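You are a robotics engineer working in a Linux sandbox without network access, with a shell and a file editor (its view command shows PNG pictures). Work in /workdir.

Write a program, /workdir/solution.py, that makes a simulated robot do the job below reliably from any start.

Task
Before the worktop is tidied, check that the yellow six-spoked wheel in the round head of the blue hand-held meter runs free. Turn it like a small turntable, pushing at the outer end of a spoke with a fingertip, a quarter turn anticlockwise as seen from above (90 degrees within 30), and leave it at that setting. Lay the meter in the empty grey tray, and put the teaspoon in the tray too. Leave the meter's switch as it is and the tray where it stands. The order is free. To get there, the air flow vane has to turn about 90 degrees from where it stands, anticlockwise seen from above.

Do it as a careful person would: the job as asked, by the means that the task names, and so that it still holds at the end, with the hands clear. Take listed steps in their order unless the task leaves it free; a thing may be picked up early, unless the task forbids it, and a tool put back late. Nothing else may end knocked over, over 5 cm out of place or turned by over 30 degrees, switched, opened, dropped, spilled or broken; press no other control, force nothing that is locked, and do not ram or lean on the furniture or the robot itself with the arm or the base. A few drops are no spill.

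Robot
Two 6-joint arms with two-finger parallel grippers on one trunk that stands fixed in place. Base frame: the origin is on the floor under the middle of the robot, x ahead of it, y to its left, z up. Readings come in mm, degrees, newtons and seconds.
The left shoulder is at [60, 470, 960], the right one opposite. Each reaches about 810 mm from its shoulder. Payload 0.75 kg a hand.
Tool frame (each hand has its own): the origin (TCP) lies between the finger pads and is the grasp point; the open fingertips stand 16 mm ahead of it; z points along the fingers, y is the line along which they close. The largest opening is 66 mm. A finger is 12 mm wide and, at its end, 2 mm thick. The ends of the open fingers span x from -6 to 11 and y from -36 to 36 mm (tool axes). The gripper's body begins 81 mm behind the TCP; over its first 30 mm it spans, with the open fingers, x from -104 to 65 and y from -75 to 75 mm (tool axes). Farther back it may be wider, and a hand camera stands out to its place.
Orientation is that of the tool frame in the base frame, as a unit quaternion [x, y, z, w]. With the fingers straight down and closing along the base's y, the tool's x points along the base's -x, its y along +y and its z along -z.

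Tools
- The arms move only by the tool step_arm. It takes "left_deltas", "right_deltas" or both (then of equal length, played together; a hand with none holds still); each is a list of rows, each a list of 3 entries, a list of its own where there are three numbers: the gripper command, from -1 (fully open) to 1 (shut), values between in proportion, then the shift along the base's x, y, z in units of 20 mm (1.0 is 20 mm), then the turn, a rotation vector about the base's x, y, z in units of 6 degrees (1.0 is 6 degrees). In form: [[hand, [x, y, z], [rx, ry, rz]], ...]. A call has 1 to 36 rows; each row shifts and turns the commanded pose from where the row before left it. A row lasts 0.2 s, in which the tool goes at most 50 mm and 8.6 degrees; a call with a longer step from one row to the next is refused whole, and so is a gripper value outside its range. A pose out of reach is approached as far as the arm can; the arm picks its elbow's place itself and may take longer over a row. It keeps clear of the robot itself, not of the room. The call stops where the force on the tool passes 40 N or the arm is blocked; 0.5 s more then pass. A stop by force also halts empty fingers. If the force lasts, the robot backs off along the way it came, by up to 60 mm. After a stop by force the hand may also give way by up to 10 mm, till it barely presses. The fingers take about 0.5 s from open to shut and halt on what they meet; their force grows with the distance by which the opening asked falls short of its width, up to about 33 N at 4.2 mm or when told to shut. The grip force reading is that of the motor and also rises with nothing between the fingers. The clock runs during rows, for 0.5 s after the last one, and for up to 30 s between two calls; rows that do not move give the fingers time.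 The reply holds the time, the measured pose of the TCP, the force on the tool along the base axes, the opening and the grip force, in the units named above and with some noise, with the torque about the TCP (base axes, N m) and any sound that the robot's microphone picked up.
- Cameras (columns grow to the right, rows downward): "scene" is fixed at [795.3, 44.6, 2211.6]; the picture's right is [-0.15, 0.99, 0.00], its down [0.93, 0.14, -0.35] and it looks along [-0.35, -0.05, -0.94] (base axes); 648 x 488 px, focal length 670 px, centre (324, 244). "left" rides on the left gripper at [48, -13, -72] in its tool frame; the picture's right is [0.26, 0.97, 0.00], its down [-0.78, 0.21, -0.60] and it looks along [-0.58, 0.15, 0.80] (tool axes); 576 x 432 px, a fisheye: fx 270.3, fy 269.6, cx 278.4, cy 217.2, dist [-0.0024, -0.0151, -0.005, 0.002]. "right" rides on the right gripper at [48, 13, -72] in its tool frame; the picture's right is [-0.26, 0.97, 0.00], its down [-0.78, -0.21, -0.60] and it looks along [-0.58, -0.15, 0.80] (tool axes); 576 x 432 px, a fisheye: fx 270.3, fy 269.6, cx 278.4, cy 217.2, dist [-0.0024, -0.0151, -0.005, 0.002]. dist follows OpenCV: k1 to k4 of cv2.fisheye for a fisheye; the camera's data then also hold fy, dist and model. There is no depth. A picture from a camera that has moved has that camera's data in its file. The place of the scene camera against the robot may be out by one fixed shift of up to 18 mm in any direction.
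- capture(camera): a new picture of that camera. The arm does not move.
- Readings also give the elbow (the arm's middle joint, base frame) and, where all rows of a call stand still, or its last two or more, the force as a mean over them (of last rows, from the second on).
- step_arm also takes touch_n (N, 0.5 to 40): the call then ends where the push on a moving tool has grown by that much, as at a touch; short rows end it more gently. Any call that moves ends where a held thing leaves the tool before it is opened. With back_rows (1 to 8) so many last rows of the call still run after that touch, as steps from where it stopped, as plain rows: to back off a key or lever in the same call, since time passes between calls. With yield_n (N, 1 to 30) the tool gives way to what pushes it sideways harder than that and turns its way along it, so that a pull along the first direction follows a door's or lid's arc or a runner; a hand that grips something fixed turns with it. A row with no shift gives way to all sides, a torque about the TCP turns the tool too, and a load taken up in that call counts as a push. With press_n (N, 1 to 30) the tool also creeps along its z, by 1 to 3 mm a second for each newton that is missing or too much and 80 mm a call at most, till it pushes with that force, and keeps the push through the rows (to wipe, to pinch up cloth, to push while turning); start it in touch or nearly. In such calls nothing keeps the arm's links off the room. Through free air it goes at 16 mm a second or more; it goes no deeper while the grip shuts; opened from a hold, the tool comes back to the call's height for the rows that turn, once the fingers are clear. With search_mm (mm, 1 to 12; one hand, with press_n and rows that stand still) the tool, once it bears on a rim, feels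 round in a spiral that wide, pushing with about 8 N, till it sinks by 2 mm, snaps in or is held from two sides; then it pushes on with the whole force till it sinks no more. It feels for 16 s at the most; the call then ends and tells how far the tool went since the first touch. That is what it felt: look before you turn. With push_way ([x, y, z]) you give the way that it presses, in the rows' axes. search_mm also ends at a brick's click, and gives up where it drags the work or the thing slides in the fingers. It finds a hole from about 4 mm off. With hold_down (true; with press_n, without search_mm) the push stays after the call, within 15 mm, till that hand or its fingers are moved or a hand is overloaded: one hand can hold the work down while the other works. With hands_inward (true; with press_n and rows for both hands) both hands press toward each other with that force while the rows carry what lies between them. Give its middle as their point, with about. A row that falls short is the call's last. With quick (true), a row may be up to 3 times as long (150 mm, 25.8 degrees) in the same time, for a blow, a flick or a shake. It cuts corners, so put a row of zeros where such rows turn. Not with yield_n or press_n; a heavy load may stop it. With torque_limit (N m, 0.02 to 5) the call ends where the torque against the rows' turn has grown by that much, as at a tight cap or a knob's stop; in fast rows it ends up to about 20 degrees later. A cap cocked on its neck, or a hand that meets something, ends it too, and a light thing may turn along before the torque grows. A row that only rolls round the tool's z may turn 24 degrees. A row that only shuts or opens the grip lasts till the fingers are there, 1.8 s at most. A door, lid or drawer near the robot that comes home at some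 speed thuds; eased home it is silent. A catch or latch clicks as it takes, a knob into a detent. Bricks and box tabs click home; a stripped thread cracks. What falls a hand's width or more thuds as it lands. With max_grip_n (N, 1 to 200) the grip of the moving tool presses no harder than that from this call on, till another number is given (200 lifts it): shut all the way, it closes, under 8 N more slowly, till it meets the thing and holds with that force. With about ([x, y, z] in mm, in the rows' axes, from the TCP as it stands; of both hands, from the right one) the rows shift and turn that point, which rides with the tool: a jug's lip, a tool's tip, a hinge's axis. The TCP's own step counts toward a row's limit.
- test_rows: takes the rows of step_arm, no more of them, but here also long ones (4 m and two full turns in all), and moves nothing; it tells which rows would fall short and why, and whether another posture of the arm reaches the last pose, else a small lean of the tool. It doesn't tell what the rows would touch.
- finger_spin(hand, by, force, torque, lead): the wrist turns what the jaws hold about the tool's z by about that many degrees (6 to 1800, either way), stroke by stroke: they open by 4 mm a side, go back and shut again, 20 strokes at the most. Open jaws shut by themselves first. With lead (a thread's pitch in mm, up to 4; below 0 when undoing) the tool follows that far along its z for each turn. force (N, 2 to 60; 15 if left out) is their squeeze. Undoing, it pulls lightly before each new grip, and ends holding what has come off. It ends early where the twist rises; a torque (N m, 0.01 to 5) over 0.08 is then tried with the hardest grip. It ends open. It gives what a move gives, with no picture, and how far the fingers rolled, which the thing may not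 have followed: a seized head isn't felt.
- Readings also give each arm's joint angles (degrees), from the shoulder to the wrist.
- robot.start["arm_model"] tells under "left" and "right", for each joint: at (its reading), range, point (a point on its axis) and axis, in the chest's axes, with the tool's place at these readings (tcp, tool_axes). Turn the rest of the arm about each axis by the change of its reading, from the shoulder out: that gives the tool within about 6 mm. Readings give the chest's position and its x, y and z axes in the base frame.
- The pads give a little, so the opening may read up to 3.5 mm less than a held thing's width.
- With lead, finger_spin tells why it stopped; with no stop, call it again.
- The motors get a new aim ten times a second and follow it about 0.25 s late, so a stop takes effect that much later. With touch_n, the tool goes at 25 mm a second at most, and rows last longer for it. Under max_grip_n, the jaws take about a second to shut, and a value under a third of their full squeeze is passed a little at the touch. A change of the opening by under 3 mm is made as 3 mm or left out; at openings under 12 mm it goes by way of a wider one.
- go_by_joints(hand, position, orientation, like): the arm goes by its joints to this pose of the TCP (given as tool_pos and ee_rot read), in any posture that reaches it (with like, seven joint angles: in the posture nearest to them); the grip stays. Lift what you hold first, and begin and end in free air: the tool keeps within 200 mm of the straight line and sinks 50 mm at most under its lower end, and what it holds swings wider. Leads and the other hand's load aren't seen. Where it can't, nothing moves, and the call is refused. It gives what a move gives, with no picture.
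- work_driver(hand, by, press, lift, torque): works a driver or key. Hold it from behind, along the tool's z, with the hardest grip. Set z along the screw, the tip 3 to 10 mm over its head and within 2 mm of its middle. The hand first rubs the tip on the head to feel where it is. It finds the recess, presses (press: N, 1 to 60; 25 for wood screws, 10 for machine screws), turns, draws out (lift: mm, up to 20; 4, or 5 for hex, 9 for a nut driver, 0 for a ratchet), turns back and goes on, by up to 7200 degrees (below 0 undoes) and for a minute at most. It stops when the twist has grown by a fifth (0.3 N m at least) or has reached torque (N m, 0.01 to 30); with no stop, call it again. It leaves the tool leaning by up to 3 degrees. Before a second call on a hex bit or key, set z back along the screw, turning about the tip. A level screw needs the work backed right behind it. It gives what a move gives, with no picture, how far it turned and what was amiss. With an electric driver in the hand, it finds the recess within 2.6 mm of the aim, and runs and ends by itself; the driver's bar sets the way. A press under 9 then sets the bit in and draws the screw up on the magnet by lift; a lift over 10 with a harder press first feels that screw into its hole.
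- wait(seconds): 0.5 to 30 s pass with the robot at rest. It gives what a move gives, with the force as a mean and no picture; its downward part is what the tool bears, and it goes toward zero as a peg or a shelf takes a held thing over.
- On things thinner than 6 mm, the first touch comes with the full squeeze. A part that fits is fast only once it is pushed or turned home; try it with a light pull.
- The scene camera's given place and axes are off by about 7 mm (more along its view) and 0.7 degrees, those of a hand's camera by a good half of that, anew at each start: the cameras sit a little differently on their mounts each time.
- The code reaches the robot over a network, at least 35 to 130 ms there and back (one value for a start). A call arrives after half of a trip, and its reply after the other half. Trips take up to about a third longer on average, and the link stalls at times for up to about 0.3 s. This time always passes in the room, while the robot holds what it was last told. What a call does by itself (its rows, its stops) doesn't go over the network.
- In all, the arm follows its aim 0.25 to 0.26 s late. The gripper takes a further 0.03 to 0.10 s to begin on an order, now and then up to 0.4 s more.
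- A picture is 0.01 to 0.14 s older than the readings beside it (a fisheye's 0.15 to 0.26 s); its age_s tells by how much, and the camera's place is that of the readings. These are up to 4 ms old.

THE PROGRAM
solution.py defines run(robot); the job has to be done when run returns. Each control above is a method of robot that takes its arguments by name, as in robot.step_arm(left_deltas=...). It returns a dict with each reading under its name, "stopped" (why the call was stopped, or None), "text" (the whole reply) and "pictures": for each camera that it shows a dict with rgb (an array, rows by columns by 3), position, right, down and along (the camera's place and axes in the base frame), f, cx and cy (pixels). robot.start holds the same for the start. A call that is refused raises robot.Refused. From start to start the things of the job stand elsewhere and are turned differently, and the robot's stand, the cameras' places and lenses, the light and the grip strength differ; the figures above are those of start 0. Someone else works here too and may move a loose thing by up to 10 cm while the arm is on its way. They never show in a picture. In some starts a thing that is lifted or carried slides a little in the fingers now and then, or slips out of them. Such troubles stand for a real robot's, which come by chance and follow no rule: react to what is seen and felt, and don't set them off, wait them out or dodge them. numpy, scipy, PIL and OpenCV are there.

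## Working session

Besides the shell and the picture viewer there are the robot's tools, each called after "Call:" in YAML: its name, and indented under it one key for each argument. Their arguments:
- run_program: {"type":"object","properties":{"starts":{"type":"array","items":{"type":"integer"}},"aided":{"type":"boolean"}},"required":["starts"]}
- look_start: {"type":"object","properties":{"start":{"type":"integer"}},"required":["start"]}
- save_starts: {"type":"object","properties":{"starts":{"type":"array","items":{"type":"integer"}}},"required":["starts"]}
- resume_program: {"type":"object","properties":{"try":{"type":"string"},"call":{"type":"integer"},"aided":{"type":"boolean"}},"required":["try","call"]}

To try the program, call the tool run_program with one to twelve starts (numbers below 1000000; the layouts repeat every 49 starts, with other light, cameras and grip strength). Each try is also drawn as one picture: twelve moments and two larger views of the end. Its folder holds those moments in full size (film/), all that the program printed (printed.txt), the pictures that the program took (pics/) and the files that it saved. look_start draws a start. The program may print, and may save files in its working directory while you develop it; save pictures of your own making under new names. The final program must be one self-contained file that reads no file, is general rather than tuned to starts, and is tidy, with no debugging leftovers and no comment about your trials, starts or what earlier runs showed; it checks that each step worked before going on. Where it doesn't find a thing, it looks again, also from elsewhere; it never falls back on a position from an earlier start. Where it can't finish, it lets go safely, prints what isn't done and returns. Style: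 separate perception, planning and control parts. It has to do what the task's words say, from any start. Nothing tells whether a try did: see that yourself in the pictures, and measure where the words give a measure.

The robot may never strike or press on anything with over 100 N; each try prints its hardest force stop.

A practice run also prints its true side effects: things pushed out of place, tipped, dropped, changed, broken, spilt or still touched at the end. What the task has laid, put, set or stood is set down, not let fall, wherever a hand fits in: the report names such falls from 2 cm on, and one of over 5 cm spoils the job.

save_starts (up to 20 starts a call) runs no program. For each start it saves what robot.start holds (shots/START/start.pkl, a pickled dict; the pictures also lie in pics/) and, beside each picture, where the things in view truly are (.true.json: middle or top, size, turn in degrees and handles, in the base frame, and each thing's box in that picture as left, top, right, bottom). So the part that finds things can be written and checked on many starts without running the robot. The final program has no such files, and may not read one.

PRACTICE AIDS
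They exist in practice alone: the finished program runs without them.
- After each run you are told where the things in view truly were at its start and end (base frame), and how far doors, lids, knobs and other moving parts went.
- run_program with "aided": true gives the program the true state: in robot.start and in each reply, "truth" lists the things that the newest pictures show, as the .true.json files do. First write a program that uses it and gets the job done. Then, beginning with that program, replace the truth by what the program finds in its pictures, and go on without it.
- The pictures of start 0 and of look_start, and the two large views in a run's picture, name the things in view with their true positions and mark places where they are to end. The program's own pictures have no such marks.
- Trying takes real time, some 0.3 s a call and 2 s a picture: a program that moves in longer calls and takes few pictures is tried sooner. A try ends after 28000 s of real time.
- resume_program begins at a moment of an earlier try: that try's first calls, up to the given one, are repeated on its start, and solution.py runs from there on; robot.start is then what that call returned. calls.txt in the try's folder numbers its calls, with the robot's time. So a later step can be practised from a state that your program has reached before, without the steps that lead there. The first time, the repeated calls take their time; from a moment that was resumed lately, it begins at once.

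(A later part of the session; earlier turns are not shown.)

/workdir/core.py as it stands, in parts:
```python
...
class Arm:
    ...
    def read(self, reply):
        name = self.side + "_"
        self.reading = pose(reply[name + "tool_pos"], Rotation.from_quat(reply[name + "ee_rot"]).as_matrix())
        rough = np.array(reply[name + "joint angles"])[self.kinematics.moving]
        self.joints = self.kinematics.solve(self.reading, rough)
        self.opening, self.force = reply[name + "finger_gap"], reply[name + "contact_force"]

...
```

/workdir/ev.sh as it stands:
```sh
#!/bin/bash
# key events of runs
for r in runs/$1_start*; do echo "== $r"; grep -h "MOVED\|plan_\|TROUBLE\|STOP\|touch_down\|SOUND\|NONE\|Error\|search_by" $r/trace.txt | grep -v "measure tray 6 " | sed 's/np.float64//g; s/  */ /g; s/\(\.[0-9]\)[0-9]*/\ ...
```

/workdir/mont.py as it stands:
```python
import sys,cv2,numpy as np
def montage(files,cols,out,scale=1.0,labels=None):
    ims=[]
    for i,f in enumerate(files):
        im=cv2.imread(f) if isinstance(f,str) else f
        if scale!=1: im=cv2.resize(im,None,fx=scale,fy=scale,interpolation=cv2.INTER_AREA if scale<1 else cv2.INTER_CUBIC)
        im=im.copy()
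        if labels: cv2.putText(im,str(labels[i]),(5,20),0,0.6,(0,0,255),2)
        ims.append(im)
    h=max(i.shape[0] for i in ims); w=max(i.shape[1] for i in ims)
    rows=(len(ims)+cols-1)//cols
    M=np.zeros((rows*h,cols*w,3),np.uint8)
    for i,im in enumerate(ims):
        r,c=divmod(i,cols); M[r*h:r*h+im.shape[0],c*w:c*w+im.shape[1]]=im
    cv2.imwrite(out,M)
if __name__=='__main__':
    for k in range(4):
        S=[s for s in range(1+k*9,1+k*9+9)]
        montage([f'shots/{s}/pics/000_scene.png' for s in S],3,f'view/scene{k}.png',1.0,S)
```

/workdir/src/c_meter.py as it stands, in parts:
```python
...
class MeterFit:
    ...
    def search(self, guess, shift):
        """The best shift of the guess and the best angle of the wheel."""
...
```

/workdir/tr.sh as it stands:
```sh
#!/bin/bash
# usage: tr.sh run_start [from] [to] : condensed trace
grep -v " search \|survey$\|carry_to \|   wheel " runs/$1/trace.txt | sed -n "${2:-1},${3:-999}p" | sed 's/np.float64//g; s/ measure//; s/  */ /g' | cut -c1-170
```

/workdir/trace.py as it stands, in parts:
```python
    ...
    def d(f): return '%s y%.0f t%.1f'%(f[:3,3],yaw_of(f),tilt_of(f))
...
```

```bash
cd /workdir && ./ev.sh 030; grep -n "MOVED door" runs/030_start104/trace.txt; ./tr.sh 030_start104 | tail -48
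```

```text
== runs/030_start101
 24.6 #11 plan_stroke Stroke(side='left', finger=-1, pitch=(25.0), start=(-65.2), end=(14.9))
 71.0 #50 plan_carry left 0.5 hold [-31.2 0.2 22.3] y0 p-20 place [348.5 -46.8 918. ] y-121 t0.0 rel [-0. 18. 3.] y180 t0.0
123.7 #83 touch_down [-0.4 0.1 5.8] F[-13.6 17.9 -3.3] slack 37
145.4 #94 plan_carry right 0.9 hold [-19. 0.2 16. ] y0 p-0 place [397.7 -78.5 918. ] y-122 t0.0 rel [ -0. -36. 3.] y180 t0.0
167.6 #110 touch_down [-0.7 -0.6 0.4] F[-14.2 -7.4 7.2] slack 147
169.7 #111 MOVED teaspoon [ 3. -5. 5.]
192.8 #130 touch_down [1.4 0. 2.6] F[-13.2 -16.3 0.4] slack 48
== runs/030_start104
 24.4 #11 plan_stroke Stroke(side='left', finger=1, pitch=(22.0), start=(-54.7), end=(43.4))
 37.9 #24 measure meter 3 [ 0 12 24 10] 0.7 NONE TRUE [405. 159. 929.] 127 t0 w9.6
 49.4 #38 measure meter 3 [10 13 24 9] 0.8 NONE TRUE [404. 158. 929.] 128 t0 w88.8
 72.4 #52 plan_carry left 0.1 hold [11.6 0.2 25.1] y0 p34 place [ 381.3 -125.5 918. ] y105 t0.0 rel [-4. 18. 3.] y-0 t0.0
118.7 #87 MOVED door kit tray [-3. -1. 0.]
120.0 #88 MOVED door kit tray [-4. 1. 0.]
121.4 #89 MOVED door kit tray [-2. -1. 0.]
124.7 #92 touch_down [ 2.7 -0.4 2.4] F[-5. 11.7 2.8] slack 36
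126.5 #93 MOVED door kit tray [-5. 1. 0.]
142.7 #103 plan_carry right 0.9 hold [-11. -0.2 16. ] y180 p-0 place [ 409.4 -112.6 918. ] y-75 t0.0 rel [ -0. -42. 3.] y180 t0.0
165.4 #121 touch_down [-0.6 -0.2 1. ] F[ 5.6 1.5 17.2] slack 225
167.4 #122 MOVED teaspoon [-2. 0. 1.]
193.8 #143 touch_down [-0.4 -1.2 1.9] F[-10. -12.5 0. ] slack 68
== runs/030_start107
 24.3 #11 plan_stroke Stroke(side='left', finger=1, pitch=(22.0), start=(4.8), end=(102.6))
 83.0 #67 plan_carry left 0.5 hold [-23.7 -0.1 25. ] y180 p20 place [411.7 0. 918. ] y-119 t0.0 rel [ 0. 18. 3.] y180 t0.0
107.2 #81 MOVED air flow meter [1. 2. 0.]
132.1 #101 touch_down [ 0.9 -0.4 4.7] F[-8.3 8. 0.8] slack 39
136.0 #103 MOVED air flow meter [ 2. -1. 0.]
153.2 #113 plan_carry right 0.5 hold [-15.6 0.2 17.5] y0 p12 place [455.1 -57.8 918. ] y-121 t0.0 rel [-20. -42. 3.] y180 t0.0
177.1 #129 touch_down [-0.6 -0.2 3.8] F[-9. -5.4 4.8] slack 68
179.1 #130 MOVED teaspoon [-3. 1. 0.]
206.3 #151 touch_down [1.6 0.4 4.6] F[ -8.4 -10.3 -3. ] slack 32
== runs/030_start110
 23.4 #11 plan_stroke Stroke(side='left', finger=1, pitch=(22.0), start=(-54.6), end=(43.2))
 70.6 #52 plan_carry left 0.0 hold [-12. 0.2 23. ] y0 p-0 place [380. 175. 915.] y-100 t0.0 rel [235.9 120.4 0. ] y177 t0.0
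121.3 #89 touch_down [ 0.6 0.3 -0.5] F[-7.4 3.9 5.3] slack 142
143.1 #100 plan_carry left 0.0 hold [-32.8 0.2 21.6] y0 p-27 place [462.3 -75.5 918. ] y-97 t0.0 rel [ 4. 12. 3.] y180 t0.0
193.2 #134 touch_down [ 1.6 -1.2 9.8] F[-3.8 3.5 -2.3] slack 23
197.0 #136 MOVED air flow meter [2. 0. 0.]
213.2 #144 plan_carry right 0.4 hold [-26. -0.2 16. ] y180 p-0 place [ 517.6 -112.5 918. ] y82 t0.0 rel [-20. -48. 3.] y0 t0.0
236.8 #161 touch_down [-0. 0.7 0.8] F[-8.9 -0.6 7.4] slack 194
259.7 #179 touch_down [0.9 0. 3.6] F[-6. -7.1 1.6] slack 37
== runs/030_start113
 20.7 #9 plan_stroke Stroke(side='left', finger=1, pitch=(22.0), start=(5.0), end=(103.2))
 74.3 #57 plan_carry left 0.7 hold [-18.8 0.2 21.6] y0 p-27 place [372.4 -35.9 918. ] y0 t0.0 rel [ 0. 18. 3.] y0 t0.0
138.7 #97 touch_down [ 0.2 1.9 -2. ] F[-7.1 19.9 -3.7] slack 45
162.2 #108 plan_carry right 0.0 hold [-21.4 -0.1 24.5] y180 p12 place [361.2 -40.3 918. ] y0 t0.0 rel [-0. 24. 3.] y0 t0.0
211.3 #144 touch_down [0.6 0.9 2. ] F[-1. -0.7 5.8] slack 71
230.8 #156 plan_carry right 1.0 hold [-19. 0.2 16. ] y0 p-0 place [375.5 -84.2 918. ] y2 t0.0 rel [ 0. -36. 3.] y0 t0.0
243.3 #163 MOVED teaspoon [ 8. 53. 0.]
243.3 #164 measure teaspoon 6 0.0 NONE TRUE [ 487. -223. 922.] 128 t18
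243.3 #164 TROUBLE the teaspoon was lost from sight
253.4 #170 plan_carry right 1.0 hold [-11. -0.2 16. ] y180 p-0 place [375.3 -83.5 918. ] y2 t0.0 rel [ -0. -36. 3.] y-0 t0.0
275.9 #188 touch_down [-0.7 -0.7 1. ] F[-8.3 -4.4 7.3] slack 88
277.8 #189 MOVED teaspoon [-2. -1. 1.]
301.8 #208 touch_down [-0. -0.3 4.2] F[-6.5 -8.5 4.6] slack 89
== runs/030_start116
 20.5 #9 plan_stroke Stroke(side='left', finger=1, pitch=(15.0), start=(5.0), end=(103.0))
 65.9 #51 plan_carry left 0.7 hold [-9.7 -0.1 25. ] y180 p20 place [401. 11.5 918. ] y3 t0.0 rel [ 0. -18. 3.] y180 t0.0
113.5 #87 touch_down [1.4 1.6 1.2] F[-10.3 20.9 -2.8] slack 40
132.3 #98 plan_carry right 0.9 hold [-11. -0.2 16. ] y180 p-0 place [404.5 -54.2 918. ] y2 t0.0 rel [-0. 36. 3.] y180 t0.0
153.3 #116 touch_down [-0.3 -1. -0.3] F[-2.8 -2.4 11.8] slack 206
155.3 #117 MOVED teaspoon [ 5. -4. 0.]
175.5 #136 touch_down [ 0.6 -0.5 2.5] F[ -8.5 -11.3 -0.1] slack 53
== runs/030_start119
 23.3 #11 plan_stroke Stroke(side='left', finger=1, pitch=(22.0), start=(4.9), end=(103.1))
 76.0 #59 plan_carry left 0.8 hold [-9.7 -0.1 25. ] y180 p20 place [384.8 -37.8 918. ] y-30 t0.0 rel [ -0. -18. 3.] y180 t0.0
125.2 #94 touch_down [ 0.1 -0. 8. ] F[-13. 24.3 -2.3] slack 36
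143.6 #105 plan_carry right 0.6 hold [-37.2 0.2 15.8] y0 p-12 place [370.8 -96.5 918. ] y157 t0.0 rel [-0. 42. 3.] y-0 t0.0
167.9 #126 touch_down [-0.9 0.6 0.7] F[ 4.6 2.7 14.3] slack 102
169.8 #127 MOVED teaspoon [ 0. -2. 0.]
191.9 #147 touch_down [0.2 0.4 5.5] F[-1.9 -2.6 6.6] slack 85
== runs/030_start122
 24.9 #11 plan_stroke Stroke(side='left', finger=1, pitch=(15.0), start=(65.0), end=(109.5))
 68.4 #46 plan_carry left 0.8 hold [-17.2 0.2 22.3] y0 p-20 place [380.7 -6.6 918. ] y-4 t0.0 rel [ 0. -18. 3.] y180 t0.0
134.3 #85 touch_down [ 1.3 -1.3 3. ] F[ 4.1 -8.3 7.9] slack 48
156.1 #96 plan_carry right 1.0 hold [-19. 0.2 16. ] y0 p-0 place [375.8 -69.9 918. ] y173 t0.0 rel [ 0. 36. 3.] y-0 t0.0
166.3 #102 MOVED teaspoon [-54. -71. 0.]
166.3 #103 measure teaspoon 6 0 NONE TRUE [ 319. -309. 922.] -108 t13
166.3 #103 TROUBLE the teaspoon was lost from sight
176.2 #108 plan_carry right 0.3 hold [-11. -0.2 16. ] y180 p-0 place [377.9 -66.9 918. ] y178 t0.0 rel [ 0. 48. 3.] y-0 t0.0
201.6 #124 touch_down [ 1.3 -1. -2.6] F[-3.2 0.1 16.4] slack 244
203.6 #125 MOVED teaspoon [ 3. -1. 0.]
237.8 #149 touch_down [0.8 0.4 3.8] F[-6.4 -6.2 3.6] slack 66
== runs/030_start125
 24.6 #11 plan_stroke Stroke(side='left', finger=-1, pitch=(-22.0), start=(-54.7), end=(43.0))
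 74.1 #50 plan_carry left 0.5 hold [-2.4 0.2 25.1] y0 p34 place [475.5 -29.7 918. ] y98 t0.0 rel [ -0. -18. 3.] y-0 t0.0
101.7 #67 MOVED air flow meter [1. 2. 0.]
126.1 #86 touch_down [ 0.6 -2.6 5. ] F[-5.6 7. -0.7] slack 34
145.5 #97 plan_carry right 0.9 hold [-14.4 -0.1 17.5] y180 p12 place [424.4 -46.3 918. ] y96 t0.0 rel [ 0. 36. 3.] y-0 t0.0
157.7 #104 MOVED teaspoon [53. 43. 0.]
157.7 #105 measure teaspoon 6 0.0 NONE TRUE [ 521. -279. 922.] 31 t0
157.7 #105 TROUBLE the teaspoon was lost from sight
168.1 #111 plan_carry right 0.9 hold [-16.7 -0.1 18. ] y180 p20 place [427.8 -33.7 918. ] y99 t0.0 rel [-0. 36. 3.] y0 t0.0
189.6 #126 touch_down [ 0. -0.3 3. ] F[-6.4 -1.2 6.6] slack 163
214.6 #145 touch_down [-1.4 1.4 0.3] F[-8.3 -8.7 1.6] slack 65
== runs/030_start128
 24.3 #11 plan_stroke Stroke(side='left', finger=-1, pitch=(-0.0), start=(-60.0), end=(38.0))
 68.6 #50 plan_stroke Stroke(side='left', finger=-1, pitch=(22.0), start=(-49.2), end=(-102.9))
113.7 #89 plan_carry left 0.3 hold [-12. 0.2 23. ] y0 p-0 place [380. 75. 915.] y20 t0.0 rel [-12.5 156.3 0. ] y13 t0.0
169.2 #125 touch_down [-0.6 0.2 1.7] F[-2.1 2.9 2.7] slack 73
193.4 #137 plan_carry right 0.6 hold [-18.8 0.2 21.6] y0 p-27 place [411.7 -55.8 918. ] y8 t0.0 rel [ 0. 18. 3.] y0 t0.0
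237.0 #162 MOVED air flow meter [-1. 2. 0.]
239.4 #165 measure meter 4 [19 7 3 1] 0.2 NONE TRUE [371. 81. 965.] 20 t6 w148.5
256.3 #179 touch_down [0.8 1. 3.4] F[ 0.1 -0.1 4.5] slack 113
276.6 #189 plan_carry right 1.0 hold [-19. 0.2 16. ] y0 p-0 place [ 422.8 -111.6 918. ] y8 t0.0 rel [ 0. -36. 3.] y-0 t0.0
299.9 #206 touch_down [-0.7 1. 0. ] F[ 2.8 1.3 18.1] slack 248
301.9 #207 MOVED teaspoon [-2. 0. 0.]
332.7 #229 touch_down [-0.7 0.4 1.5] F[-6.8 -7.3 5.6] slack 81
== runs/030_start131
 24.6 #11 plan_stroke Stroke(side='left', finger=1, pitch=(22.0), start=(-54.8), end=(43.1))
 73.8 #52 plan_carry left 0.6 hold [-8.6 0.2 24.5] y0 p12 place [431.3 77. 918. ] y-179 t0.0 rel [ 0. 24. 3.] y180 t0.0
125.2 #89 touch_down [-0.1 1.3 3.4] F[-5.6 7.4 0.9] slack 56
143.8 #100 plan_carry right 0.9 hold [-24.2 0.2 15.3] y0 p-20 place [429. 2.9 918. ] y-3 t0.0 rel [ 0. -36. 3.] y0 t0.0
165.8 #116 touch_down [-0. -0.5 4. ] F[-3.8 -1.1 10.8] slack 127
167.8 #117 MOVED teaspoon [ 3. -3. 1.]
194.0 #138 touch_down [0.7 1.1 4.8] F[ -6.9 -11.9 1.2] slack 38
== runs/030_start98
 21.4 #9 plan_stroke Stroke(side='left', finger=-1, pitch=(-22.0), start=(-54.9), end=(43.2))
 65.3 #46 plan_carry left 0.1 hold [-12. 0.2 23. ] y0 p-0 place [430. 100. 915.] y80 t0.0 rel [-36.2 211.8 0. ] y81 t0.0
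109.8 #77 touch_down [-0.5 -0.4 3.9] F[-13.1 14.4 -1. ] slack 55
132.9 #89 plan_carry right 0.2 hold [-27.6 -0.1 25.1] y180 p34 place [464.4 -94.2 918. ] y-1 t0.0 rel [-4. 18. 3.] y0 t0.0
168.2 #112 measure meter 4 [17 0 7 9] 0.5 NONE TRUE [431. 101. 929.] 78 t0 w86.2
168.2 #112 measure meter 12 0.1 [0 0 9 0] 0.1 NONE TRUE [431. 101. 929.] 78 t0 w86.2
177.5 #119 measure meter 4 [19 0 5 8] 0.5 NONE TRUE [ 470. -132. 990.] -1 t1 w86.2
177.5 #119 measure meter 12 0.2 [ 2 0 13 4] 0.2 NONE TRUE [ 470. -132. 990.] -1 t1 w86.2
192.8 #131 touch_down [0.5 2.8 1.5] F[1.3 1. 4.6] slack 143
212.5 #143 plan_carry right 0.8 hold [-22.2 0.2 15.8] y0 p-12 place [475.3 -72.1 918. ] y-4 t0.0 rel [-0. 42. 3.] y0 t0.0
226.0 #150 MOVED teaspoon [-82. -49. 0.]
226.0 #151 MOVED teaspoon [-2. -1. 0.]
226.0 #151 measure teaspoon 6 0.0 NONE TRUE [ 431. -396. 922.] 94 t7
226.0 #151 TROUBLE the teaspoon was lost from sight
234.2 #156 plan_carry right 0.9 hold [-7.8 -0.2 15.8] y180 p-12 place [475.8 -70.8 918. ] y176 t0.0 rel [ 0. 42. 3.] y180 t0.0
257.8 #174 touch_down [ 0.7 -0.8 1.9] F[-2.3 0.1 12.7] slack 195
281.4 #193 touch_down [0.6 1.2 8.1] F[2.5 2.6 2.2] slack 35
72:118.7 #87   MOVED door kit tray [-3. -1.  0.]
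74:120.0 #88   MOVED door kit tray [-4.  1.  0.]
75:121.4 #89   MOVED door kit tray [-2. -1.  0.]
78:126.5 #93   MOVED door kit tray [-5.  1.  0.]
106.0 #76 tray 6 [0 1 0 0] 0.12 NONE TRUE [ 398. -118. 935.] 106 t0
107.5 #78 meter 4 [39 52 11 14] 0.82 [ 374.1 -134. 981.2] y101 t15.5 spoke 54.0 TRUE [ 366. -139. 997.] 107 t15 w84.0
107.5 #78 check_hold gap 54.6 hold [11.4 0.2 23. ] y-0 p34.4 thing [ 374.1 -134. 981.2] y101 t15.5 slack 34
107.5 #78 tray 6 [0 3 0 0] 0.20 NONE TRUE [ 398. -118. 935.] 106 t0
107.5 #78 set_down left 
118.7 #87 MOVED door kit tray [-3. -1. 0.]
118.7 #87 lower False [47.6 34.9 28. 24.3 18.4 13.4 12. 5.3 3.5 -0.8]
120.0 #88 MOVED door kit tray [-4. 1. 0.]
121.4 #89 MOVED door kit tray [-2. -1. 0.]
124.7 #92 lower True [37.2 31.5 26.7 26.6 26.5 26.4]
124.7 #92 touch_down [ 2.7 -0.4 2.4] F[-5. 11.7 2.8] slack 36
126.5 #93 MOVED door kit tray [-5. 1. 0.]
131.3 #96 check_tray left
134.9 #99 tray 30 0.66 [42 0 23 24] 0.86 [ 366.5 -120.2 913.4] y105 t1.6 TRUE [ 384. -118. 935.] 110 t0
134.9 #99 meter 30 0.85 [40 61 48 13] 0.96 [ 349.7 -139.5 919.4] y102 t1.3 spoke 53.8 TRUE [ 364. -137. 933.] 107 t0 w84.0
139.5 #101 stow teaspoon
142.7 #103 teaspoon 30 1.0 [ 390. -344.1 915. ] y105 t0.0 TRUE [ 385. -345. 922.] 106 t0
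142.7 #103 plan_carry right 0.98 hold [-11. -0.2 16. ] y180 p-0 place [ 409.4 -112.6 918. ] y-75 t0.0 rel [ -0. -42. 3.] y180 t0.0
142.7 #103 check_tray right
146.6 #106 tray 30 0.44 [ 6 17 24 19] 0.80 [ 387.8 -112. 910.4] y110 t1.6 TRUE [ 384. -118. 935.] 110 t0
146.6 #106 meter 30 0.86 [40 75 39 22] 0.99 [ 363.3 -128.1 921.6] y107 t1.5 spoke 54.0 TRUE [ 364. -137. 933.] 107 t0 w84.0
146.6 #106 pick right teaspoon 
150.2 #108 teaspoon 30 0.94 [ 387. -345.8 915. ] y105 t0.0 TRUE [ 385. -345. 922.] 106 t0
154.4 #111 teaspoon 6 0.95 [ 385.8 -343.6 915. ] y104 t0.0 TRUE [ 385. -345. 922.] 106 t0
155.7 #113 teaspoon 6 0.92 [ 385.6 -343.2 915. ] y104 t0.0 TRUE [ 385. -345. 922.] 106 t0
160.5 #117 lower False [19.9 13.5 9.5 4.2 0.9]
165.4 #121 lower True [38.9 30.2 24.8 24.9 25. ]
165.4 #121 touch_down [-0.6 -0.2 1. ] F[ 5.6 1.5 17.2] slack 225
167.4 #122 MOVED teaspoon [-2. 0. 1.]
167.4 #123 check_hold gap 5.9 hold [-11. -0.2 16. ] y180 p-0.0 thing [ 382.6 -344. 915.6] y104 t0.2 slack 226
169.4 #124 miss 5 [ 3.5 1.7 -1.2]
169.4 #125 check_hold gap 5.9 hold [-11. -0.2 16. ] y180 p-0.0 thing [ 386. -342.3 967.9] y104 t0.5 slack 198
171.9 #126 miss 7 [ 0.4 -0.2 -4.4]
174.1 #127 miss 6 [-0.7 -1.6 -1.1]
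176.2 #128 miss 6 [ 0.4 2.2 -3.4]
178.4 #129 miss 6 [-0.1 1.7 -4.1]
178.4 #130 check_hold gap 5.9 hold [-11. -0.2 16. ] y180 p-0.0 thing [423.9 -94.2 971.2] y-70 t1.5 slack 34
178.4 #130 tray 6 [0 8 0 9] 0.77 [ 380.8 -110.9 913.2] y110 t0.9 TRUE [ 384. -118. 935.] 110 t0
179.7 #132 check_hold gap 5.9 hold [-11. -0.2 16. ] y180 p-0.0 thing [420.3 -95.2 977.2] y-70 t0.9 slack 43
179.7 #132 tray 6 [ 0 10 0 9] 0.79 [ 379.1 -111.7 915.4] y110 t0.4 TRUE [ 384. -118. 935.] 110 t0
179.7 #132 set_down right 
187.6 #138 lower False [44.5 35.8 33.4 17.7 11.5 7.8 2. ]
193.8 #143 lower True [40. 32.1 25.8 25.8 25.8 25.9]
193.8 #143 touch_down [-0.4 -1.2 1.9] F[-10. -12.5 0. ] slack 68
202.6 #148 check_tray right
208.0 #151 tray 30 0.45 [11 10 24 21] 0.92 [ 380. -115.3 911.5] y110 t2.6 TRUE [ 384. -118. 935.] 110 t0
208.0 #151 meter 30 0.92 [40 78 47 31] 0.99 [ 363.3 -128.4 921.9] y107 t1.2 spoke 53.9 TRUE [ 364. -137. 933.] 107 t0 w84.0
208.0 #151 teaspoon 30 0.88 [413.8 -98.2 918. ] y-72 t0.0 TRUE [ 417. -103. 926.] -70 t18
```

```bash
cd /workdir && ./tr.sh 030_start104 | sed -n 22,52p; ls runs/030_start104 runs/030_start104/pics | head -20; cat runs/030_start104/pics/*010*.json 2>/dev/null | head -40
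```

```text
 72.4 #52 meter 30 0.9 [40 78 41 24] 0.99 [404.9 163.4 914.8] y122 t0.4 spoke 54.2 TRUE [404. 158. 929.] 128 t0 w84.0
 72.4 #52 plan_carry left 0.19 hold [11.6 0.2 25.1] y0 p34 place [ 381.3 -125.5 918. ] y105 t0.0 rel [-4. 18. 3.] y-0 t0.0
 72.4 #52 check_tray left
 79.1 #54 tray 30 0.78 [46 0 23 24] 0.92 [ 387.9 -116.8 908.3] y101 t3.1 TRUE [ 398. -118. 935.] 106 t0
 79.1 #54 pick left meter 
 82.2 #56 meter 30 0.6 [40 39 23 11] 0.97 [404.1 157.2 915.1] y123 t1.3 spoke 54.1 TRUE [404. 158. 929.] 128 t0 w84.0
 86.2 #59 meter 6 [40 39 17 11] 0.92 [405.7 160.8 914.8] y124 t0.7 spoke 54.1 TRUE [404. 158. 929.] 128 t0 w84.0
 87.6 #61 meter 6 [40 19 14 7] 0.92 [405.7 160.8 915.2] y123 t0.1 spoke 54.0 TRUE [404. 158. 929.] 128 t0 w84.0
 89.2 #63 meter 6 [40 23 15 9] 0.93 [405.1 160.9 914.9] y123 t0.0 spoke 54.0 TRUE [404. 158. 929.] 128 t0 w84.0
 96.6 #69 lower False [36.3 27.5 22.6 17. 11.3 5.9 -0.6]
 98.6 #71 meter 4 [32 54 13 15] 0.81 [405.1 159.7 915.2] y124 t0.1 spoke -6.0 TRUE [403. 157. 929.] 128 t0 w84.0
 98.6 #71 check_hold gap 54.6 hold [11.4 0.2 23. ] y-0 p34.4 thing [405.1 159.7 915.2] y124 t0.1 slack 232
100.8 #72 miss 5 [-0.8 0.6 -2.8]
100.8 #73 meter 4 [32 48 11 15] 0.75 [404.2 160.5 966.1] y123 t0.6 spoke 54.0 TRUE [403. 157. 980.] 128 t1 w84.0
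100.8 #73 check_hold gap 54.6 hold [11.4 0.2 23. ] y-0 p34.3 thing [404.2 160.5 966.1] y123 t0.6 slack 209
103.4 #74 miss 7 [-2.6 1.9 -8.9]
106.0 #75 miss 7 [ 4. -2.2 -8. ]
106.0 #76 meter 4 [40 53 13 11] 0.83 [ 376.7 -133.7 972.5] y100 t15.0 spoke 54.0 TRUE [ 369. -139. 988.] 106 t15 w84.0
106.0 #76 check_hold gap 54.6 hold [11.4 0.1 23.1] y-0 p34.4 thing [ 376.7 -133.7 972.5] y100 t15.0 slack 32
106.0 #76 tray 6 [0 1 0 0] 0.12 NONE TRUE [ 398. -118. 935.] 106 t0
107.5 #78 meter 4 [39 52 11 14] 0.82 [ 374.1 -134. 981.2] y101 t15.5 spoke 54.0 TRUE [ 366. -139. 997.] 107 t15 w84.0
107.5 #78 check_hold gap 54.6 hold [11.4 0.2 23. ] y-0 p34.4 thing [ 374.1 -134. 981.2] y101 t15.5 slack 34
107.5 #78 tray 6 [0 3 0 0] 0.20 NONE TRUE [ 398. -118. 935.] 106 t0
107.5 #78 set_down left 
118.7 #87 MOVED door kit tray [-3. -1. 0.]
118.7 #87 lower False [47.6 34.9 28. 24.3 18.4 13.4 12. 5.3 3.5 -0.8]
120.0 #88 MOVED door kit tray [-4. 1. 0.]
121.4 #89 MOVED door kit tray [-2. -1. 0.]
124.7 #92 lower True [37.2 31.5 26.7 26.6 26.5 26.4]
124.7 #92 touch_down [ 2.7 -0.4 2.4] F[-5. 11.7 2.8] slack 36
126.5 #93 MOVED door kit tray [-5. 1. 0.]
runs/030_start104:
calls.txt
film
film.png
log.pkl
mov.pkl
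pics
printed.txt
solution.py
trace.txt

runs/030_start104/pics:
000_left.json
000_left.png
000_right.json
000_right.png
000_scene.json
000_scene.png
004_scene.json
004_scene.png
```

```bash
cd /workdir && cat > an9.py <<'E'
import glob,re,sys,numpy as np
R=[]
for r in sorted(sum((glob.glob('runs/%s_start*'%a) for a in sys.argv[1:]),[])):
    txt=open(r+'/trace.txt').read()
    m=re.findall(r'tray .*TRUE \[ *(-?[\d.]+) +(-?[\d.]+) +(-?[\d.]+)\] (-?\d+)',txt)
    if not m: continue
    a=np.array(m,float);d=np.hypot(*(a[-1,:2]-a[0,:2]));y=(a[-1,3]-a[0,3]+180)%360-180
    none=len(re.findall(r'measure tray 6 .*NONE.*\n.*set_down',txt))
    R.append((d,y,none,r))
print(len(R),np.percentile([x[0] for x in R],[50,75,90,95,100]))
for x in sorted(R,reverse=True)[:12]:print('%.0f %.0f %d %s'%x)
print(sum(x[2] for x in R))
E
python an9.py 018 022 023 029 030; cat mv.py | head -30; cat lp.py
```

```text
52 [ 0.          1.          1.41421356  6.17983739 14.86606875]
15 -1 2 runs/022_start25
14 4 1 runs/030_start104
11 3 2 runs/022_start6
2 -1 0 runs/030_start119
2 -1 0 runs/023_start32
1 0 2 runs/022_start0
1 0 1 runs/022_start17
1 0 0 runs/030_start98
1 0 0 runs/023_start29
1 0 2 runs/022_start3
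1 0 2 runs/022_start22
1 0 2 runs/018_start16
44
import pickle,sys,numpy as np
np.set_printoptions(precision=1,suppress=True,linewidth=200)
S,M=pickle.load(open('runs/%s/mov.pkl'%sys.argv[1],'rb'))
a,b=int(sys.argv[2]),int(sys.argv[3])
for m in M:
    if a<=m['n']<=b:
        print(m['n'],m['side'][0],len(m['rows']),'cmd',np.sum([r[1] for r in m['rows']],0)*20,'pos',np.array(m['tool_pos']),'F',np.array(m['contact_force']),'gap',m['finger_gap'],(m['stopped'] or '')[:70])
import pickle,cv2,numpy as np,sys
from mont import montage
from core import *
SH={'toppled meter':TOPPLED,'meter':METER,'tray':TRAY,'teaspoon':SPOON}
def entries(run):
    L=pickle.load(open(f'runs/{run}/log.pkl','rb'))
    for e in L: e['picture']['rgb']=cv2.imdecode(e['picture']['rgb'],1)
    return L
def view_of(e):
    v=View(e['picture'],e['camera']);v.free=np.unpackbits(e['free'])[:432*576].reshape(432,576).copy();return v
def draw(e,pose_=None):
    v=view_of(e);im=e['picture']['rgb'][...,::-1].copy()
    cs,_=cv2.findContours(v.free,cv2.RETR_LIST,cv2.CHAIN_APPROX_NONE);cv2.drawContours(im,cs,-1,(0,0,255),1)
    sh=SH[e['shape']]
    for F,c in ((e['guess'],(0,255,255)),(e['pose'] if pose_ is None else pose_,(0,255,0))):
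        if F is None: continue
        for b in sh.boxes:
            for p in v.project(apply(F,border(*b[:4],[b[4] if sh is not SPOON else 6],6))):cv2.circle(im,tuple(int(x) for x in p),1,c,-1)
    return im
if __name__=='__main__':
    ims=[];lab=[];C={}
    for a in sys.argv[1:]:
        run,ns=a.split(':');L=C.setdefault(run,None) or entries(run);C[run]=L
        for n in ns.split(','):
            sh={'o':'toppled meter','m':'meter','t':'tray','s':'teaspoon'}[n[0]]
            e=[e for e in L if e['n']==int(n[1:]) and e['shape']==sh][-1];ims.append(draw(e));lab.append(run[9:]+' '+n)
    montage(ims,2 if len(ims)<=4 else 3,'view/m.png',1 if len(ims)<=4 else 0.85,lab)
```

```bash
cd /workdir && for r in 022_start25 022_start6; do grep -n "tray 6 .*NONE\|MOVED door" runs/$r/trace.txt | cut -c1-100; done; python lp.py 030_start104:t54,t78 022_start25:t$(grep -m1 "tray 6 .*NONE" runs/022_start25/trace.txt | sed 's/.*#\([0-9]*\).*/\1/') 022_start6:t$(grep -m1 "tray 6 .*NONE" runs/022_start6/trace.txt | sed 's/.*#\([0-9]*\).*/\1/')
```

```text
88:140.7 #99  measure tray 6 [0 0 2 0] 0.29 NONE TRUE [509.  83. 935.] -120 t0
195:457.9 #302   MOVED door kit tray [ 6. 16.  0.]
197:459.9 #304  measure tray 6 [ 0 14  0 13] 0.75 NONE TRUE [515.  99. 935.] -121 t0
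63:111.7 #75  measure tray 6 [0 2 0 0] 0.13 NONE TRUE [ 398. -118.  935.] 106 t0
66:123.4 #84   MOVED door kit tray [-4.  0.  0.]
69:128.3 #88   MOVED door kit tray [-6.  0.  0.]
92:179.0 #120  measure tray 6 [ 0 14  0  6] 0.91 NONE TRUE [ 387. -118.  935.] 109 t0
```

View /workdir/view/m.png

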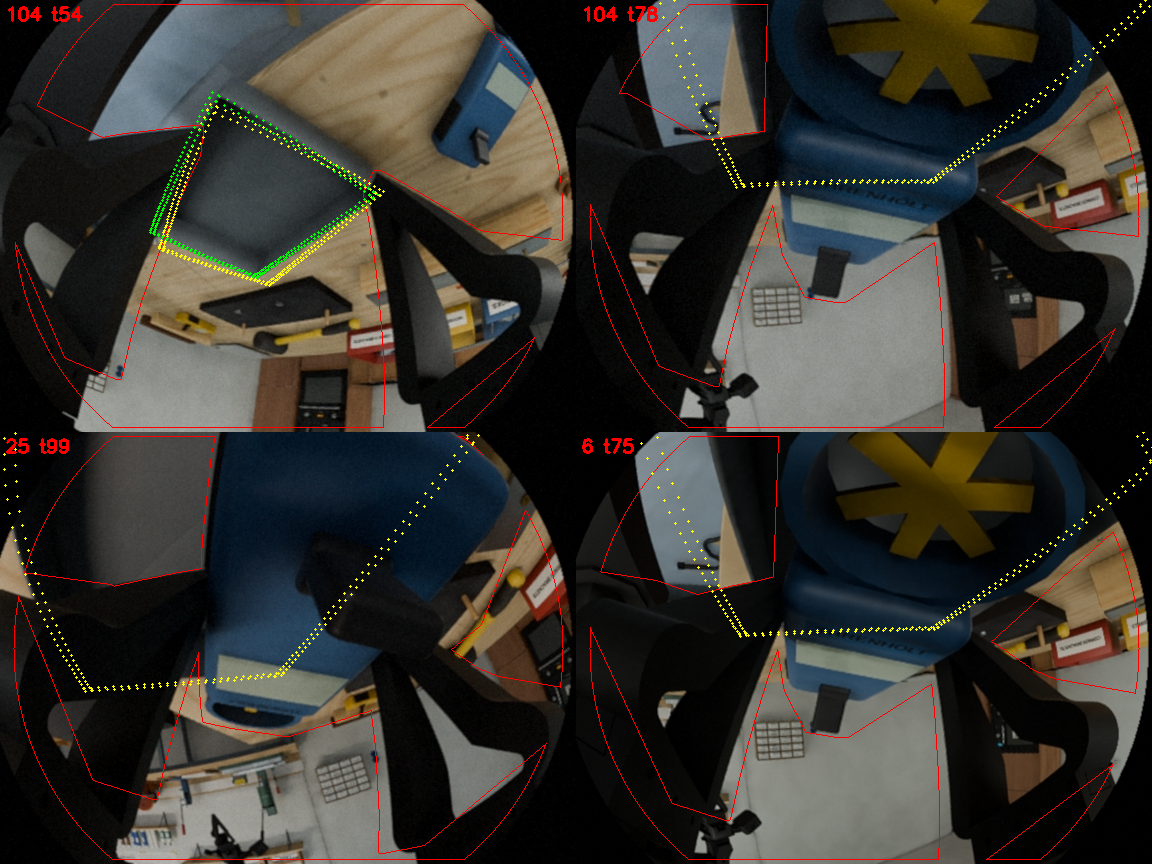

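```bash
cd /workdir && cat > an10.py <<'E'
# placing error of the meter in the tray: true place (against the tray's pose before) minus planned
import glob,re,sys,numpy as np
R=[]
num=r' *(-?[\d.]+)'
for r in sorted(sum((glob.glob('runs/%s_start*'%a) for a in sys.argv[1:]),[])):
    L=open(r+'/trace.txt').read().split('\n')
    plan=None;tray=None;state=0;seen=False;shape=None
    for l in L:
        if ' stow ' in l: shape=l.split()[-1];state=0
        m=re.search(r'measure tray.*TRUE \['+num*3+r'\] (-?\d+)',l)
        if m and state<2: tray=np.array(m.groups(),float);seen='NONE' not in l and ' tray 6 ' in l
        m=re.search(r'plan_carry (\w+).* p(-?\d+) place.* rel \['+num*3+r' *\] y(-?\d+)',l)
        if m and shape=='meter': plan=np.array(m.groups()[2:],float);state=1 if plan[2]>1 else 0;info=m[1]+' p'+m[2]
        m=re.search(r'goal rel \['+num*3+r' *\] y(-?\d+)',l)
        if m and state==1: plan=np.array(m.groups(),float)
        if 'set_down' in l and state==1: state=2
        m=re.search(r'measure meter.*TRUE \['+num*3+r'\] (-?\d+)',l)
        if m and state==2:
            t=np.array(m.groups(),float);a=np.radians(tray[3]);d=t[:2]-tray[:2]
            rel=np.array([d[0]*np.cos(a)+d[1]*np.sin(a),-d[0]*np.sin(a)+d[1]*np.cos(a)]);y=(t[3]-tray[3])
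            if abs((y-plan[3]+180)%360-180)>90: rel=-rel;y+=180
            R.append((*(rel-plan[:2]),(y-plan[3]+180)%360-180,seen,info,r[5:]));state=0
A=np.array([x[:4] for x in R],float)
for s in (0,1):
    B=A[A[:,3]==s]
    if len(B):print('seen',s,len(B),'rms',np.sqrt((B[:,:3]**2).mean(0)).round(1),'max',np.abs(B[:,:3]).max(0).round(1))
for x in sorted(R,key=lambda x:-np.hypot(x[0],x[1]))[:12]:print('%5.1f %5.1f %4.0f %d %s %s'%x)
E
python an10.py 018 022 023 029 030; cat runs/030_start104/pics/004_scene.json | tr -d '\n ' | cut -c1-500; ls runs/030_start104/pics | sed -n 9,14p
```

```text
seen 0 19 rms [ 8.2 13.8  2. ] max [25. 48.  6.]
seen 1 34 rms [ 5.5 11.2  1.5] max [18.4 49.   7. ]
-15.0  49.0   -2 1 right p34 023_start29
-11.0  48.0   -4 0 right p34 022_start0
  7.0 -36.0   -1 1 right p34 030_start98
-25.0   7.0    1 0 left p-27 030_start113
 -4.9  19.9    1 0 left p34 030_start104
-18.4   7.8    0 1 left p20 030_start119
-13.1 -13.3   -1 0 left p34 030_start125
 -3.7  13.3    0 0 left p34 022_start6
  2.7 -12.7    2 0 left p20 022_start25
 12.7  -1.8    0 1 right p34 029_start56
-12.3   0.9    0 0 left p20 022_start21
  2.8 -10.3    3 1 left p-27 029_start57
{"position":[387.5,8.7,1898.9],"right":[-0.5407,0.8412,0.0],"down":[0.8383,0.5389,-0.0829],"along":[-0.0697,-0.0448,-0.9966],"f":590.8,"cx":324.0,"cy":244.0,"age_s":0.058}
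008_left.json
008_left.png
011_scene.json
011_scene.png
015_left.json
015_left.png
```

```bash
cd /workdir && ./tr.sh 030_start113 | sed -n 26,66p | cut -c1-150; echo; ./tr.sh 030_start119 | sed -n 27,60p | grep "tray\|plan\|check_hold\|touch" | cut -c1-150
```

```text
 74.3 #57 meter 30 0.89 [40 73 40 19] 1.00 [402.4 286.4 914.9] y-93 t0.0 spoke 10.1 TRUE [402. 290. 929.] -92 t0 w100.0
 74.3 #57 plan_carry left 0.77 hold [-18.8 0.2 21.6] y0 p-27 place [372.4 -35.9 918. ] y0 t0.0 rel [ 0. 18. 3.] y0 t0.0
 74.3 #57 check_tray left
 84.0 #60 tray 30 0.51 [21 43 21 0] 0.79 [339.9 -55.2 938.8] y-1 t2.7 TRUE [373. -52. 935.] 0 t0
 84.0 #60 pick left meter 
 90.5 #62 meter 30 0.95 [39 74 47 30] 0.99 [402.3 292.3 915.1] y-91 t1.6 spoke 9.8 TRUE [402. 290. 929.] -92 t0 w100.0
 94.6 #65 meter 6 [39 74 42 22] 0.99 [400.6 289.1 912.4] y-92 t0.1 spoke 10.0 TRUE [402. 290. 929.] -92 t0 w100.0
103.1 #72 lower False [34.4 29.4 23.9 17.2 11.7 6.1 2.5 -0.5]
105.1 #74 meter 4 [37 38 21 8] 1.00 [401. 289.4 916.3] y-92 t0.3 spoke 10.0 TRUE [402. 290. 929.] -92 t0 w100.0
105.1 #74 check_hold gap 54.6 hold [-18.5 0.3 18.6] y-0 p-27.3 thing [401. 289.4 916.3] y-92 t0.3 slack 230
107.3 #75 miss 5 [-0.5 0.4 -2.7]
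107.3 #76 meter 4 [37 30 12 8] 0.84 [400.4 289.9 966.2] y-92 t0.4 spoke 10.3 TRUE [401. 291. 978.] -92 t0 w100.0
107.3 #76 check_hold gap 54.6 hold [-18.5 0.3 18.6] y0 p-27.3 thing [400.4 289.9 966.2] y-92 t0.4 slack 207
110.1 #77 miss 8 [ 1.7 1.5 -1.5]
112.1 #78 miss 5 [ 0.8 -1. -1.1]
113.6 #79 miss 3 [-0.6 -0.8 -2.6]
116.0 #80 miss 5 [ 0.8 -0.9 -0.9]
117.8 #81 miss 3 [-0.4 -2.1 -0.3]
119.7 #82 miss 5 [ 0.7 1.4 -5.1]
121.3 #83 miss 3 [ 0.1 -0.7 8.9]
123.6 #84 miss 7 [-1.7 0.9 -4.7]
123.6 #85 meter 4 [37 38 14 8] 0.92 [338.1 -36.2 997.8] y-1 t1.9 spoke 9.6 TRUE [ 345. -28. 1011.] 0 t2 w100.0
123.6 #85 check_hold gap 54.6 hold [-18.5 0.3 18.8] y-0 p-27.2 thing [338.1 -36.2 997.8] y-1 t1.9 slack 24
123.6 #85 tray 6 [ 4 0 0 15] 0.46 NONE TRUE [373. -52. 935.] 0 t0
123.6 #85 set_down left 
132.7 #92 lower False [41.9 32.1 30.9 24.8 16.3 7.4 6.4 -0.4]
138.7 #97 lower True [37.6 33.2 22.2 22.1 21.8 22. ]
138.7 #97 touch_down [ 0.2 1.9 -2. ] F[-7.1 19.9 -3.7] slack 45
144.6 #100 check_tray left
151.1 #103 tray 30 0.32 [12 39 10 20] 0.87 [360.9 -64.5 918.7] y-0 t0.7 TRUE [373. -52. 935.] 0 t0
151.1 #103 meter 30 0.66 [40 50 37 26] 0.99 [338.1 -40.3 935.6] y-1 t12.8 spoke 10.0 TRUE [348. -27. 952.] 1 t12 w100.0
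155.3 #105 stow meter
162.2 #108 meter 30 0.83 [40 58 41 27] 0.99 [346.5 -23.2 936.2] y3 t9.9 spoke 10.0 TRUE [348. -27. 952.] 1 t12 w100.0
162.2 #108 plan_carry right 0.06 hold [-21.4 -0.1 24.5] y180 p12 place [361.2 -40.3 918. ] y0 t0.0 rel [-0. 24. 3.] y0 t0.0
162.2 #108 check_tray right
171.4 #110 tray 30 0.45 [17 16 11 24] 0.79 [376.8 -50. 910.8] y2 t2.3 TRUE [373. -52. 935.] 0 t0
171.4 #110 meter 30 0.8 [31 65 42 26] 0.95 [341. -23.6 941.8] y3 t12.2 spoke 9.9 TRUE [348. -27. 952.] 1 t12 w100.0
171.4 #110 pick right meter 
175.7 #113 meter 30 0.92 [40 51 39 27] 0.97 [346.4 -22.6 939.7] y3 t11.8 spoke 9.9 TRUE [348. -27. 952.] 1 t12 w100.0
179.6 #116 meter 6 [40 45 37 28] 1.00 [345.5 -22.9 939.6] y3 t12.0 spoke 10.2 TRUE [348. -27. 952.] 1 t12 w100.0
181.1 #118 meter 6 [40 40 36 28] 0.95 [345.7 -23.2 939.3] y3 t12.0 spoke 10.7 TRUE [348. -27. 952.] 1 t12 w100.0

 76.0 #59 check_tray left
 84.1 #61 tray 30 0.69 [42 6 24 23] 0.82 [375.6 -53.8 918.7] y157 t4.1 TRUE [374. -52. 935.] -29 t0
103.5 #76 check_hold gap 54.4 hold [-9.1 -0.2 22.9] y-180 p20.1 thing [440.9 139.2 914.8] y13 t0.1 slack 129
105.7 #78 check_hold gap 54.4 hold [-9.1 -0.2 23. ] y-180 p20.1 thing [438.7 140.7 963.8] y13 t0.8 slack 109
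109.7 #81 check_hold gap 54.4 hold [-9.1 -0.2 23. ] y180 p20.1 thing [391.2 -39.9 972.4] y-23 t1.6 slack 37
109.7 #81 tray 6 [ 0 10 1 0] 0.73 [379.6 -69.6 912. ] y156 t2.0 TRUE [374. -52. 935.] -29 t0
111.1 #83 check_hold gap 54.4 hold [-6.5 -0.6 21.3] y-180 p20.8 thing [387.2 -55.1 969.5] y-23 t8.4 slack 37
111.1 #83 tray 6 [ 0 11 1 0] 0.71 [382.4 -70.5 915. ] y156 t0.9 TRUE [374. -52. 935.] -29 t0
125.2 #94 touch_down [ 0.1 -0. 8. ] F[-13. 24.3 -2.3] slack 36
131.7 #98 check_tray left
135.4 #101 tray 30 0.54 [42 5 24 13] 0.79 [382.2 -52.1 922.7] y157 t3.1 TRUE [376. -54. 935.] -30 t0
143.6 #105 plan_carry right 0.60 hold [-37.2 0.2 15.8] y0 p-12 place [370.8 -96.5 918. ] y157 t0.0 rel [-0. 42. 3.] y-0 t0.0
143.6 #105 check_tray right
146.2 #107 tray 30 0.48 [22 29 8 18] 0.71 [380.9 -56.8 909. ] y151 t3.9 TRUE [376. -54. 935.] -30 t0
```

```bash
cd /workdir && python lp.py 030_start113:t60,t85,t103 030_start119:t61,t81,t101
```

```text
(no output)
```

View /workdir/view/m.png

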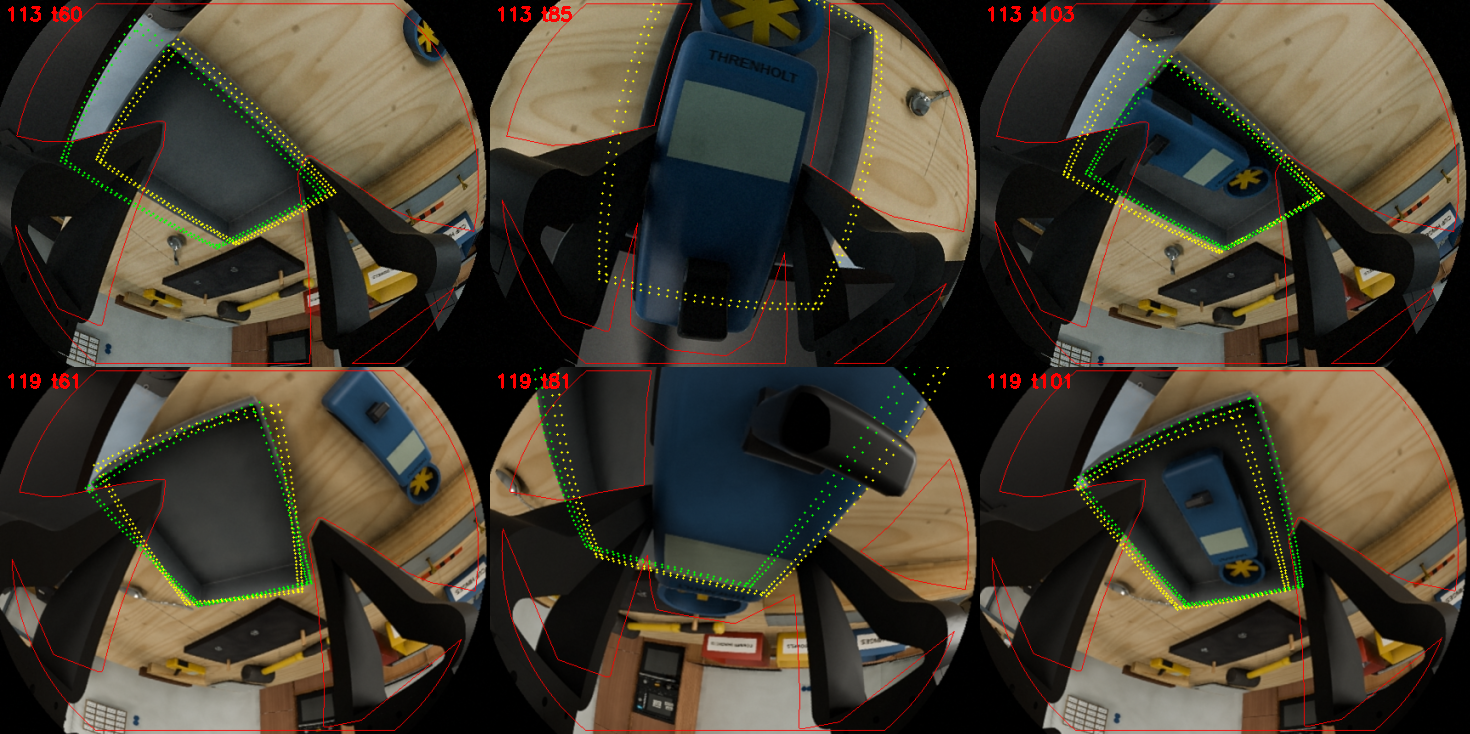

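```bash
cd /workdir && cat > an11.py <<'E'
import glob,re,sys,numpy as np
R=[]
num=r' *(-?[\d.]+)'
for r in sorted(sum((glob.glob('runs/%s_start*'%a) for a in sys.argv[1:]),[])):
    side=None
    for l in open(r+'/trace.txt'):
        if 'check_tray' in l: side=l.split()[-1]
        m=re.search(r'#(\d+) +measure tray (\d+) (?:([\d.]+) )?\[([ \d]+)\] ([\d.]+) \['+num*3+r' *\] y(-?\d+) t([\d.]+) TRUE \['+num*3+r'\] (-?\d+)',l)
        if m and m[2]=='30':
            v=np.array(m.groups()[5:],float)
            R.append((v[0]-v[5],v[1]-v[6],v[2]-915,(v[3]-v[8]+90)%180-90,v[4],float(m[3] or 0),float(m[5]),m[4],side,r[5:]+':t'+m[1]))
        elif 'measure tray 30' in l: print(r,l[:90])
A=np.array([x[:7] for x in R],float);print(len(A))
print(np.percentile(A,[0,2,10,50,90,98,100],axis=0).round(1))
for x in sorted(R,key=lambda x:-np.linalg.norm(x[:3]))[:14]:print('%5.1f %5.1f z%5.1f y%3.0f t%4.1f lik %.2f share %.2f [%s] %s %s'%x)
E
python an11.py 018 022 023 029 030
```

```text
240
[[-33.1 -14.3 -14.2  -6.    0.1   0.3   0.6]
 [ -9.6 -10.7 -11.3  -5.    0.1   0.4   0.6]
 [ -5.2  -6.5  -6.8  -3.    0.5   0.4   0.8]
 [  1.3  -0.5  -2.1   0.    2.    0.5   0.9]
 [  6.2   7.2   2.3   3.    4.3   0.6   0.9]
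 [ 10.9  12.8   5.9   6.    5.9   0.7   1. ]
 [ 17.5  14.6  23.8   7.    6.6   0.8   1. ]]
-33.1  -3.2 z 23.8 y -1 t 2.7 lik 0.51 share 0.79 [21 43 21  0] left 030_start113:t60
 17.5  10.9 z  5.5 y  0 t 4.8 lik 0.68 share 0.88 [24 12 39 24] right 022_start25:t276
  4.9  11.6 z-13.5 y -1 t 0.8 lik 0.40 share 0.60 [24 17 11 22] right 018_start4:t123
-12.1 -12.5 z  3.7 y  0 t 0.7 lik 0.32 share 0.87 [12 39 10 20] left 030_start113:t103
-17.5  -2.2 z -1.6 y -5 t 1.6 lik 0.66 share 0.86 [42  0 23 24] left 030_start104:t99
  7.8 -14.3 z -6.5 y -1 t 4.5 lik 0.45 share 0.94 [13 19 20 23] right 018_start19:t100
-16.9  -2.3 z -2.8 y -5 t 1.6 lik 0.62 share 0.89 [46  0 22 24] left 022_start6:t94
 13.5   3.2 z -9.4 y  3 t 5.9 lik 0.60 share 0.91 [44 18 24  9] left 018_start9:t111
 10.5   2.9 z-12.4 y  0 t 1.6 lik 0.50 share 0.84 [20 10 48 19] right 023_start28:t124
  3.6   7.4 z-14.2 y  2 t 5.0 lik 0.36 share 0.76 [21 47 10  6] right 022_start17:t150
 14.5  -2.4 z -6.8 y  3 t 4.8 lik 0.59 share 0.94 [21 17 24 15] right 023_start29:t105
 10.7   8.6 z -8.0 y -3 t 6.4 lik 0.54 share 0.86 [24  5 24 43] right 029_start60:t99
 15.5   1.3 z -3.0 y -4 t 3.7 lik 0.49 share 0.94 [17 17 24 20] right 030_start98:t93
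  2.9  13.9 z -5.2 y  4 t 2.3 lik 0.59 share 0.94 [ 8 48 24 20] right 029_start56:t98
```

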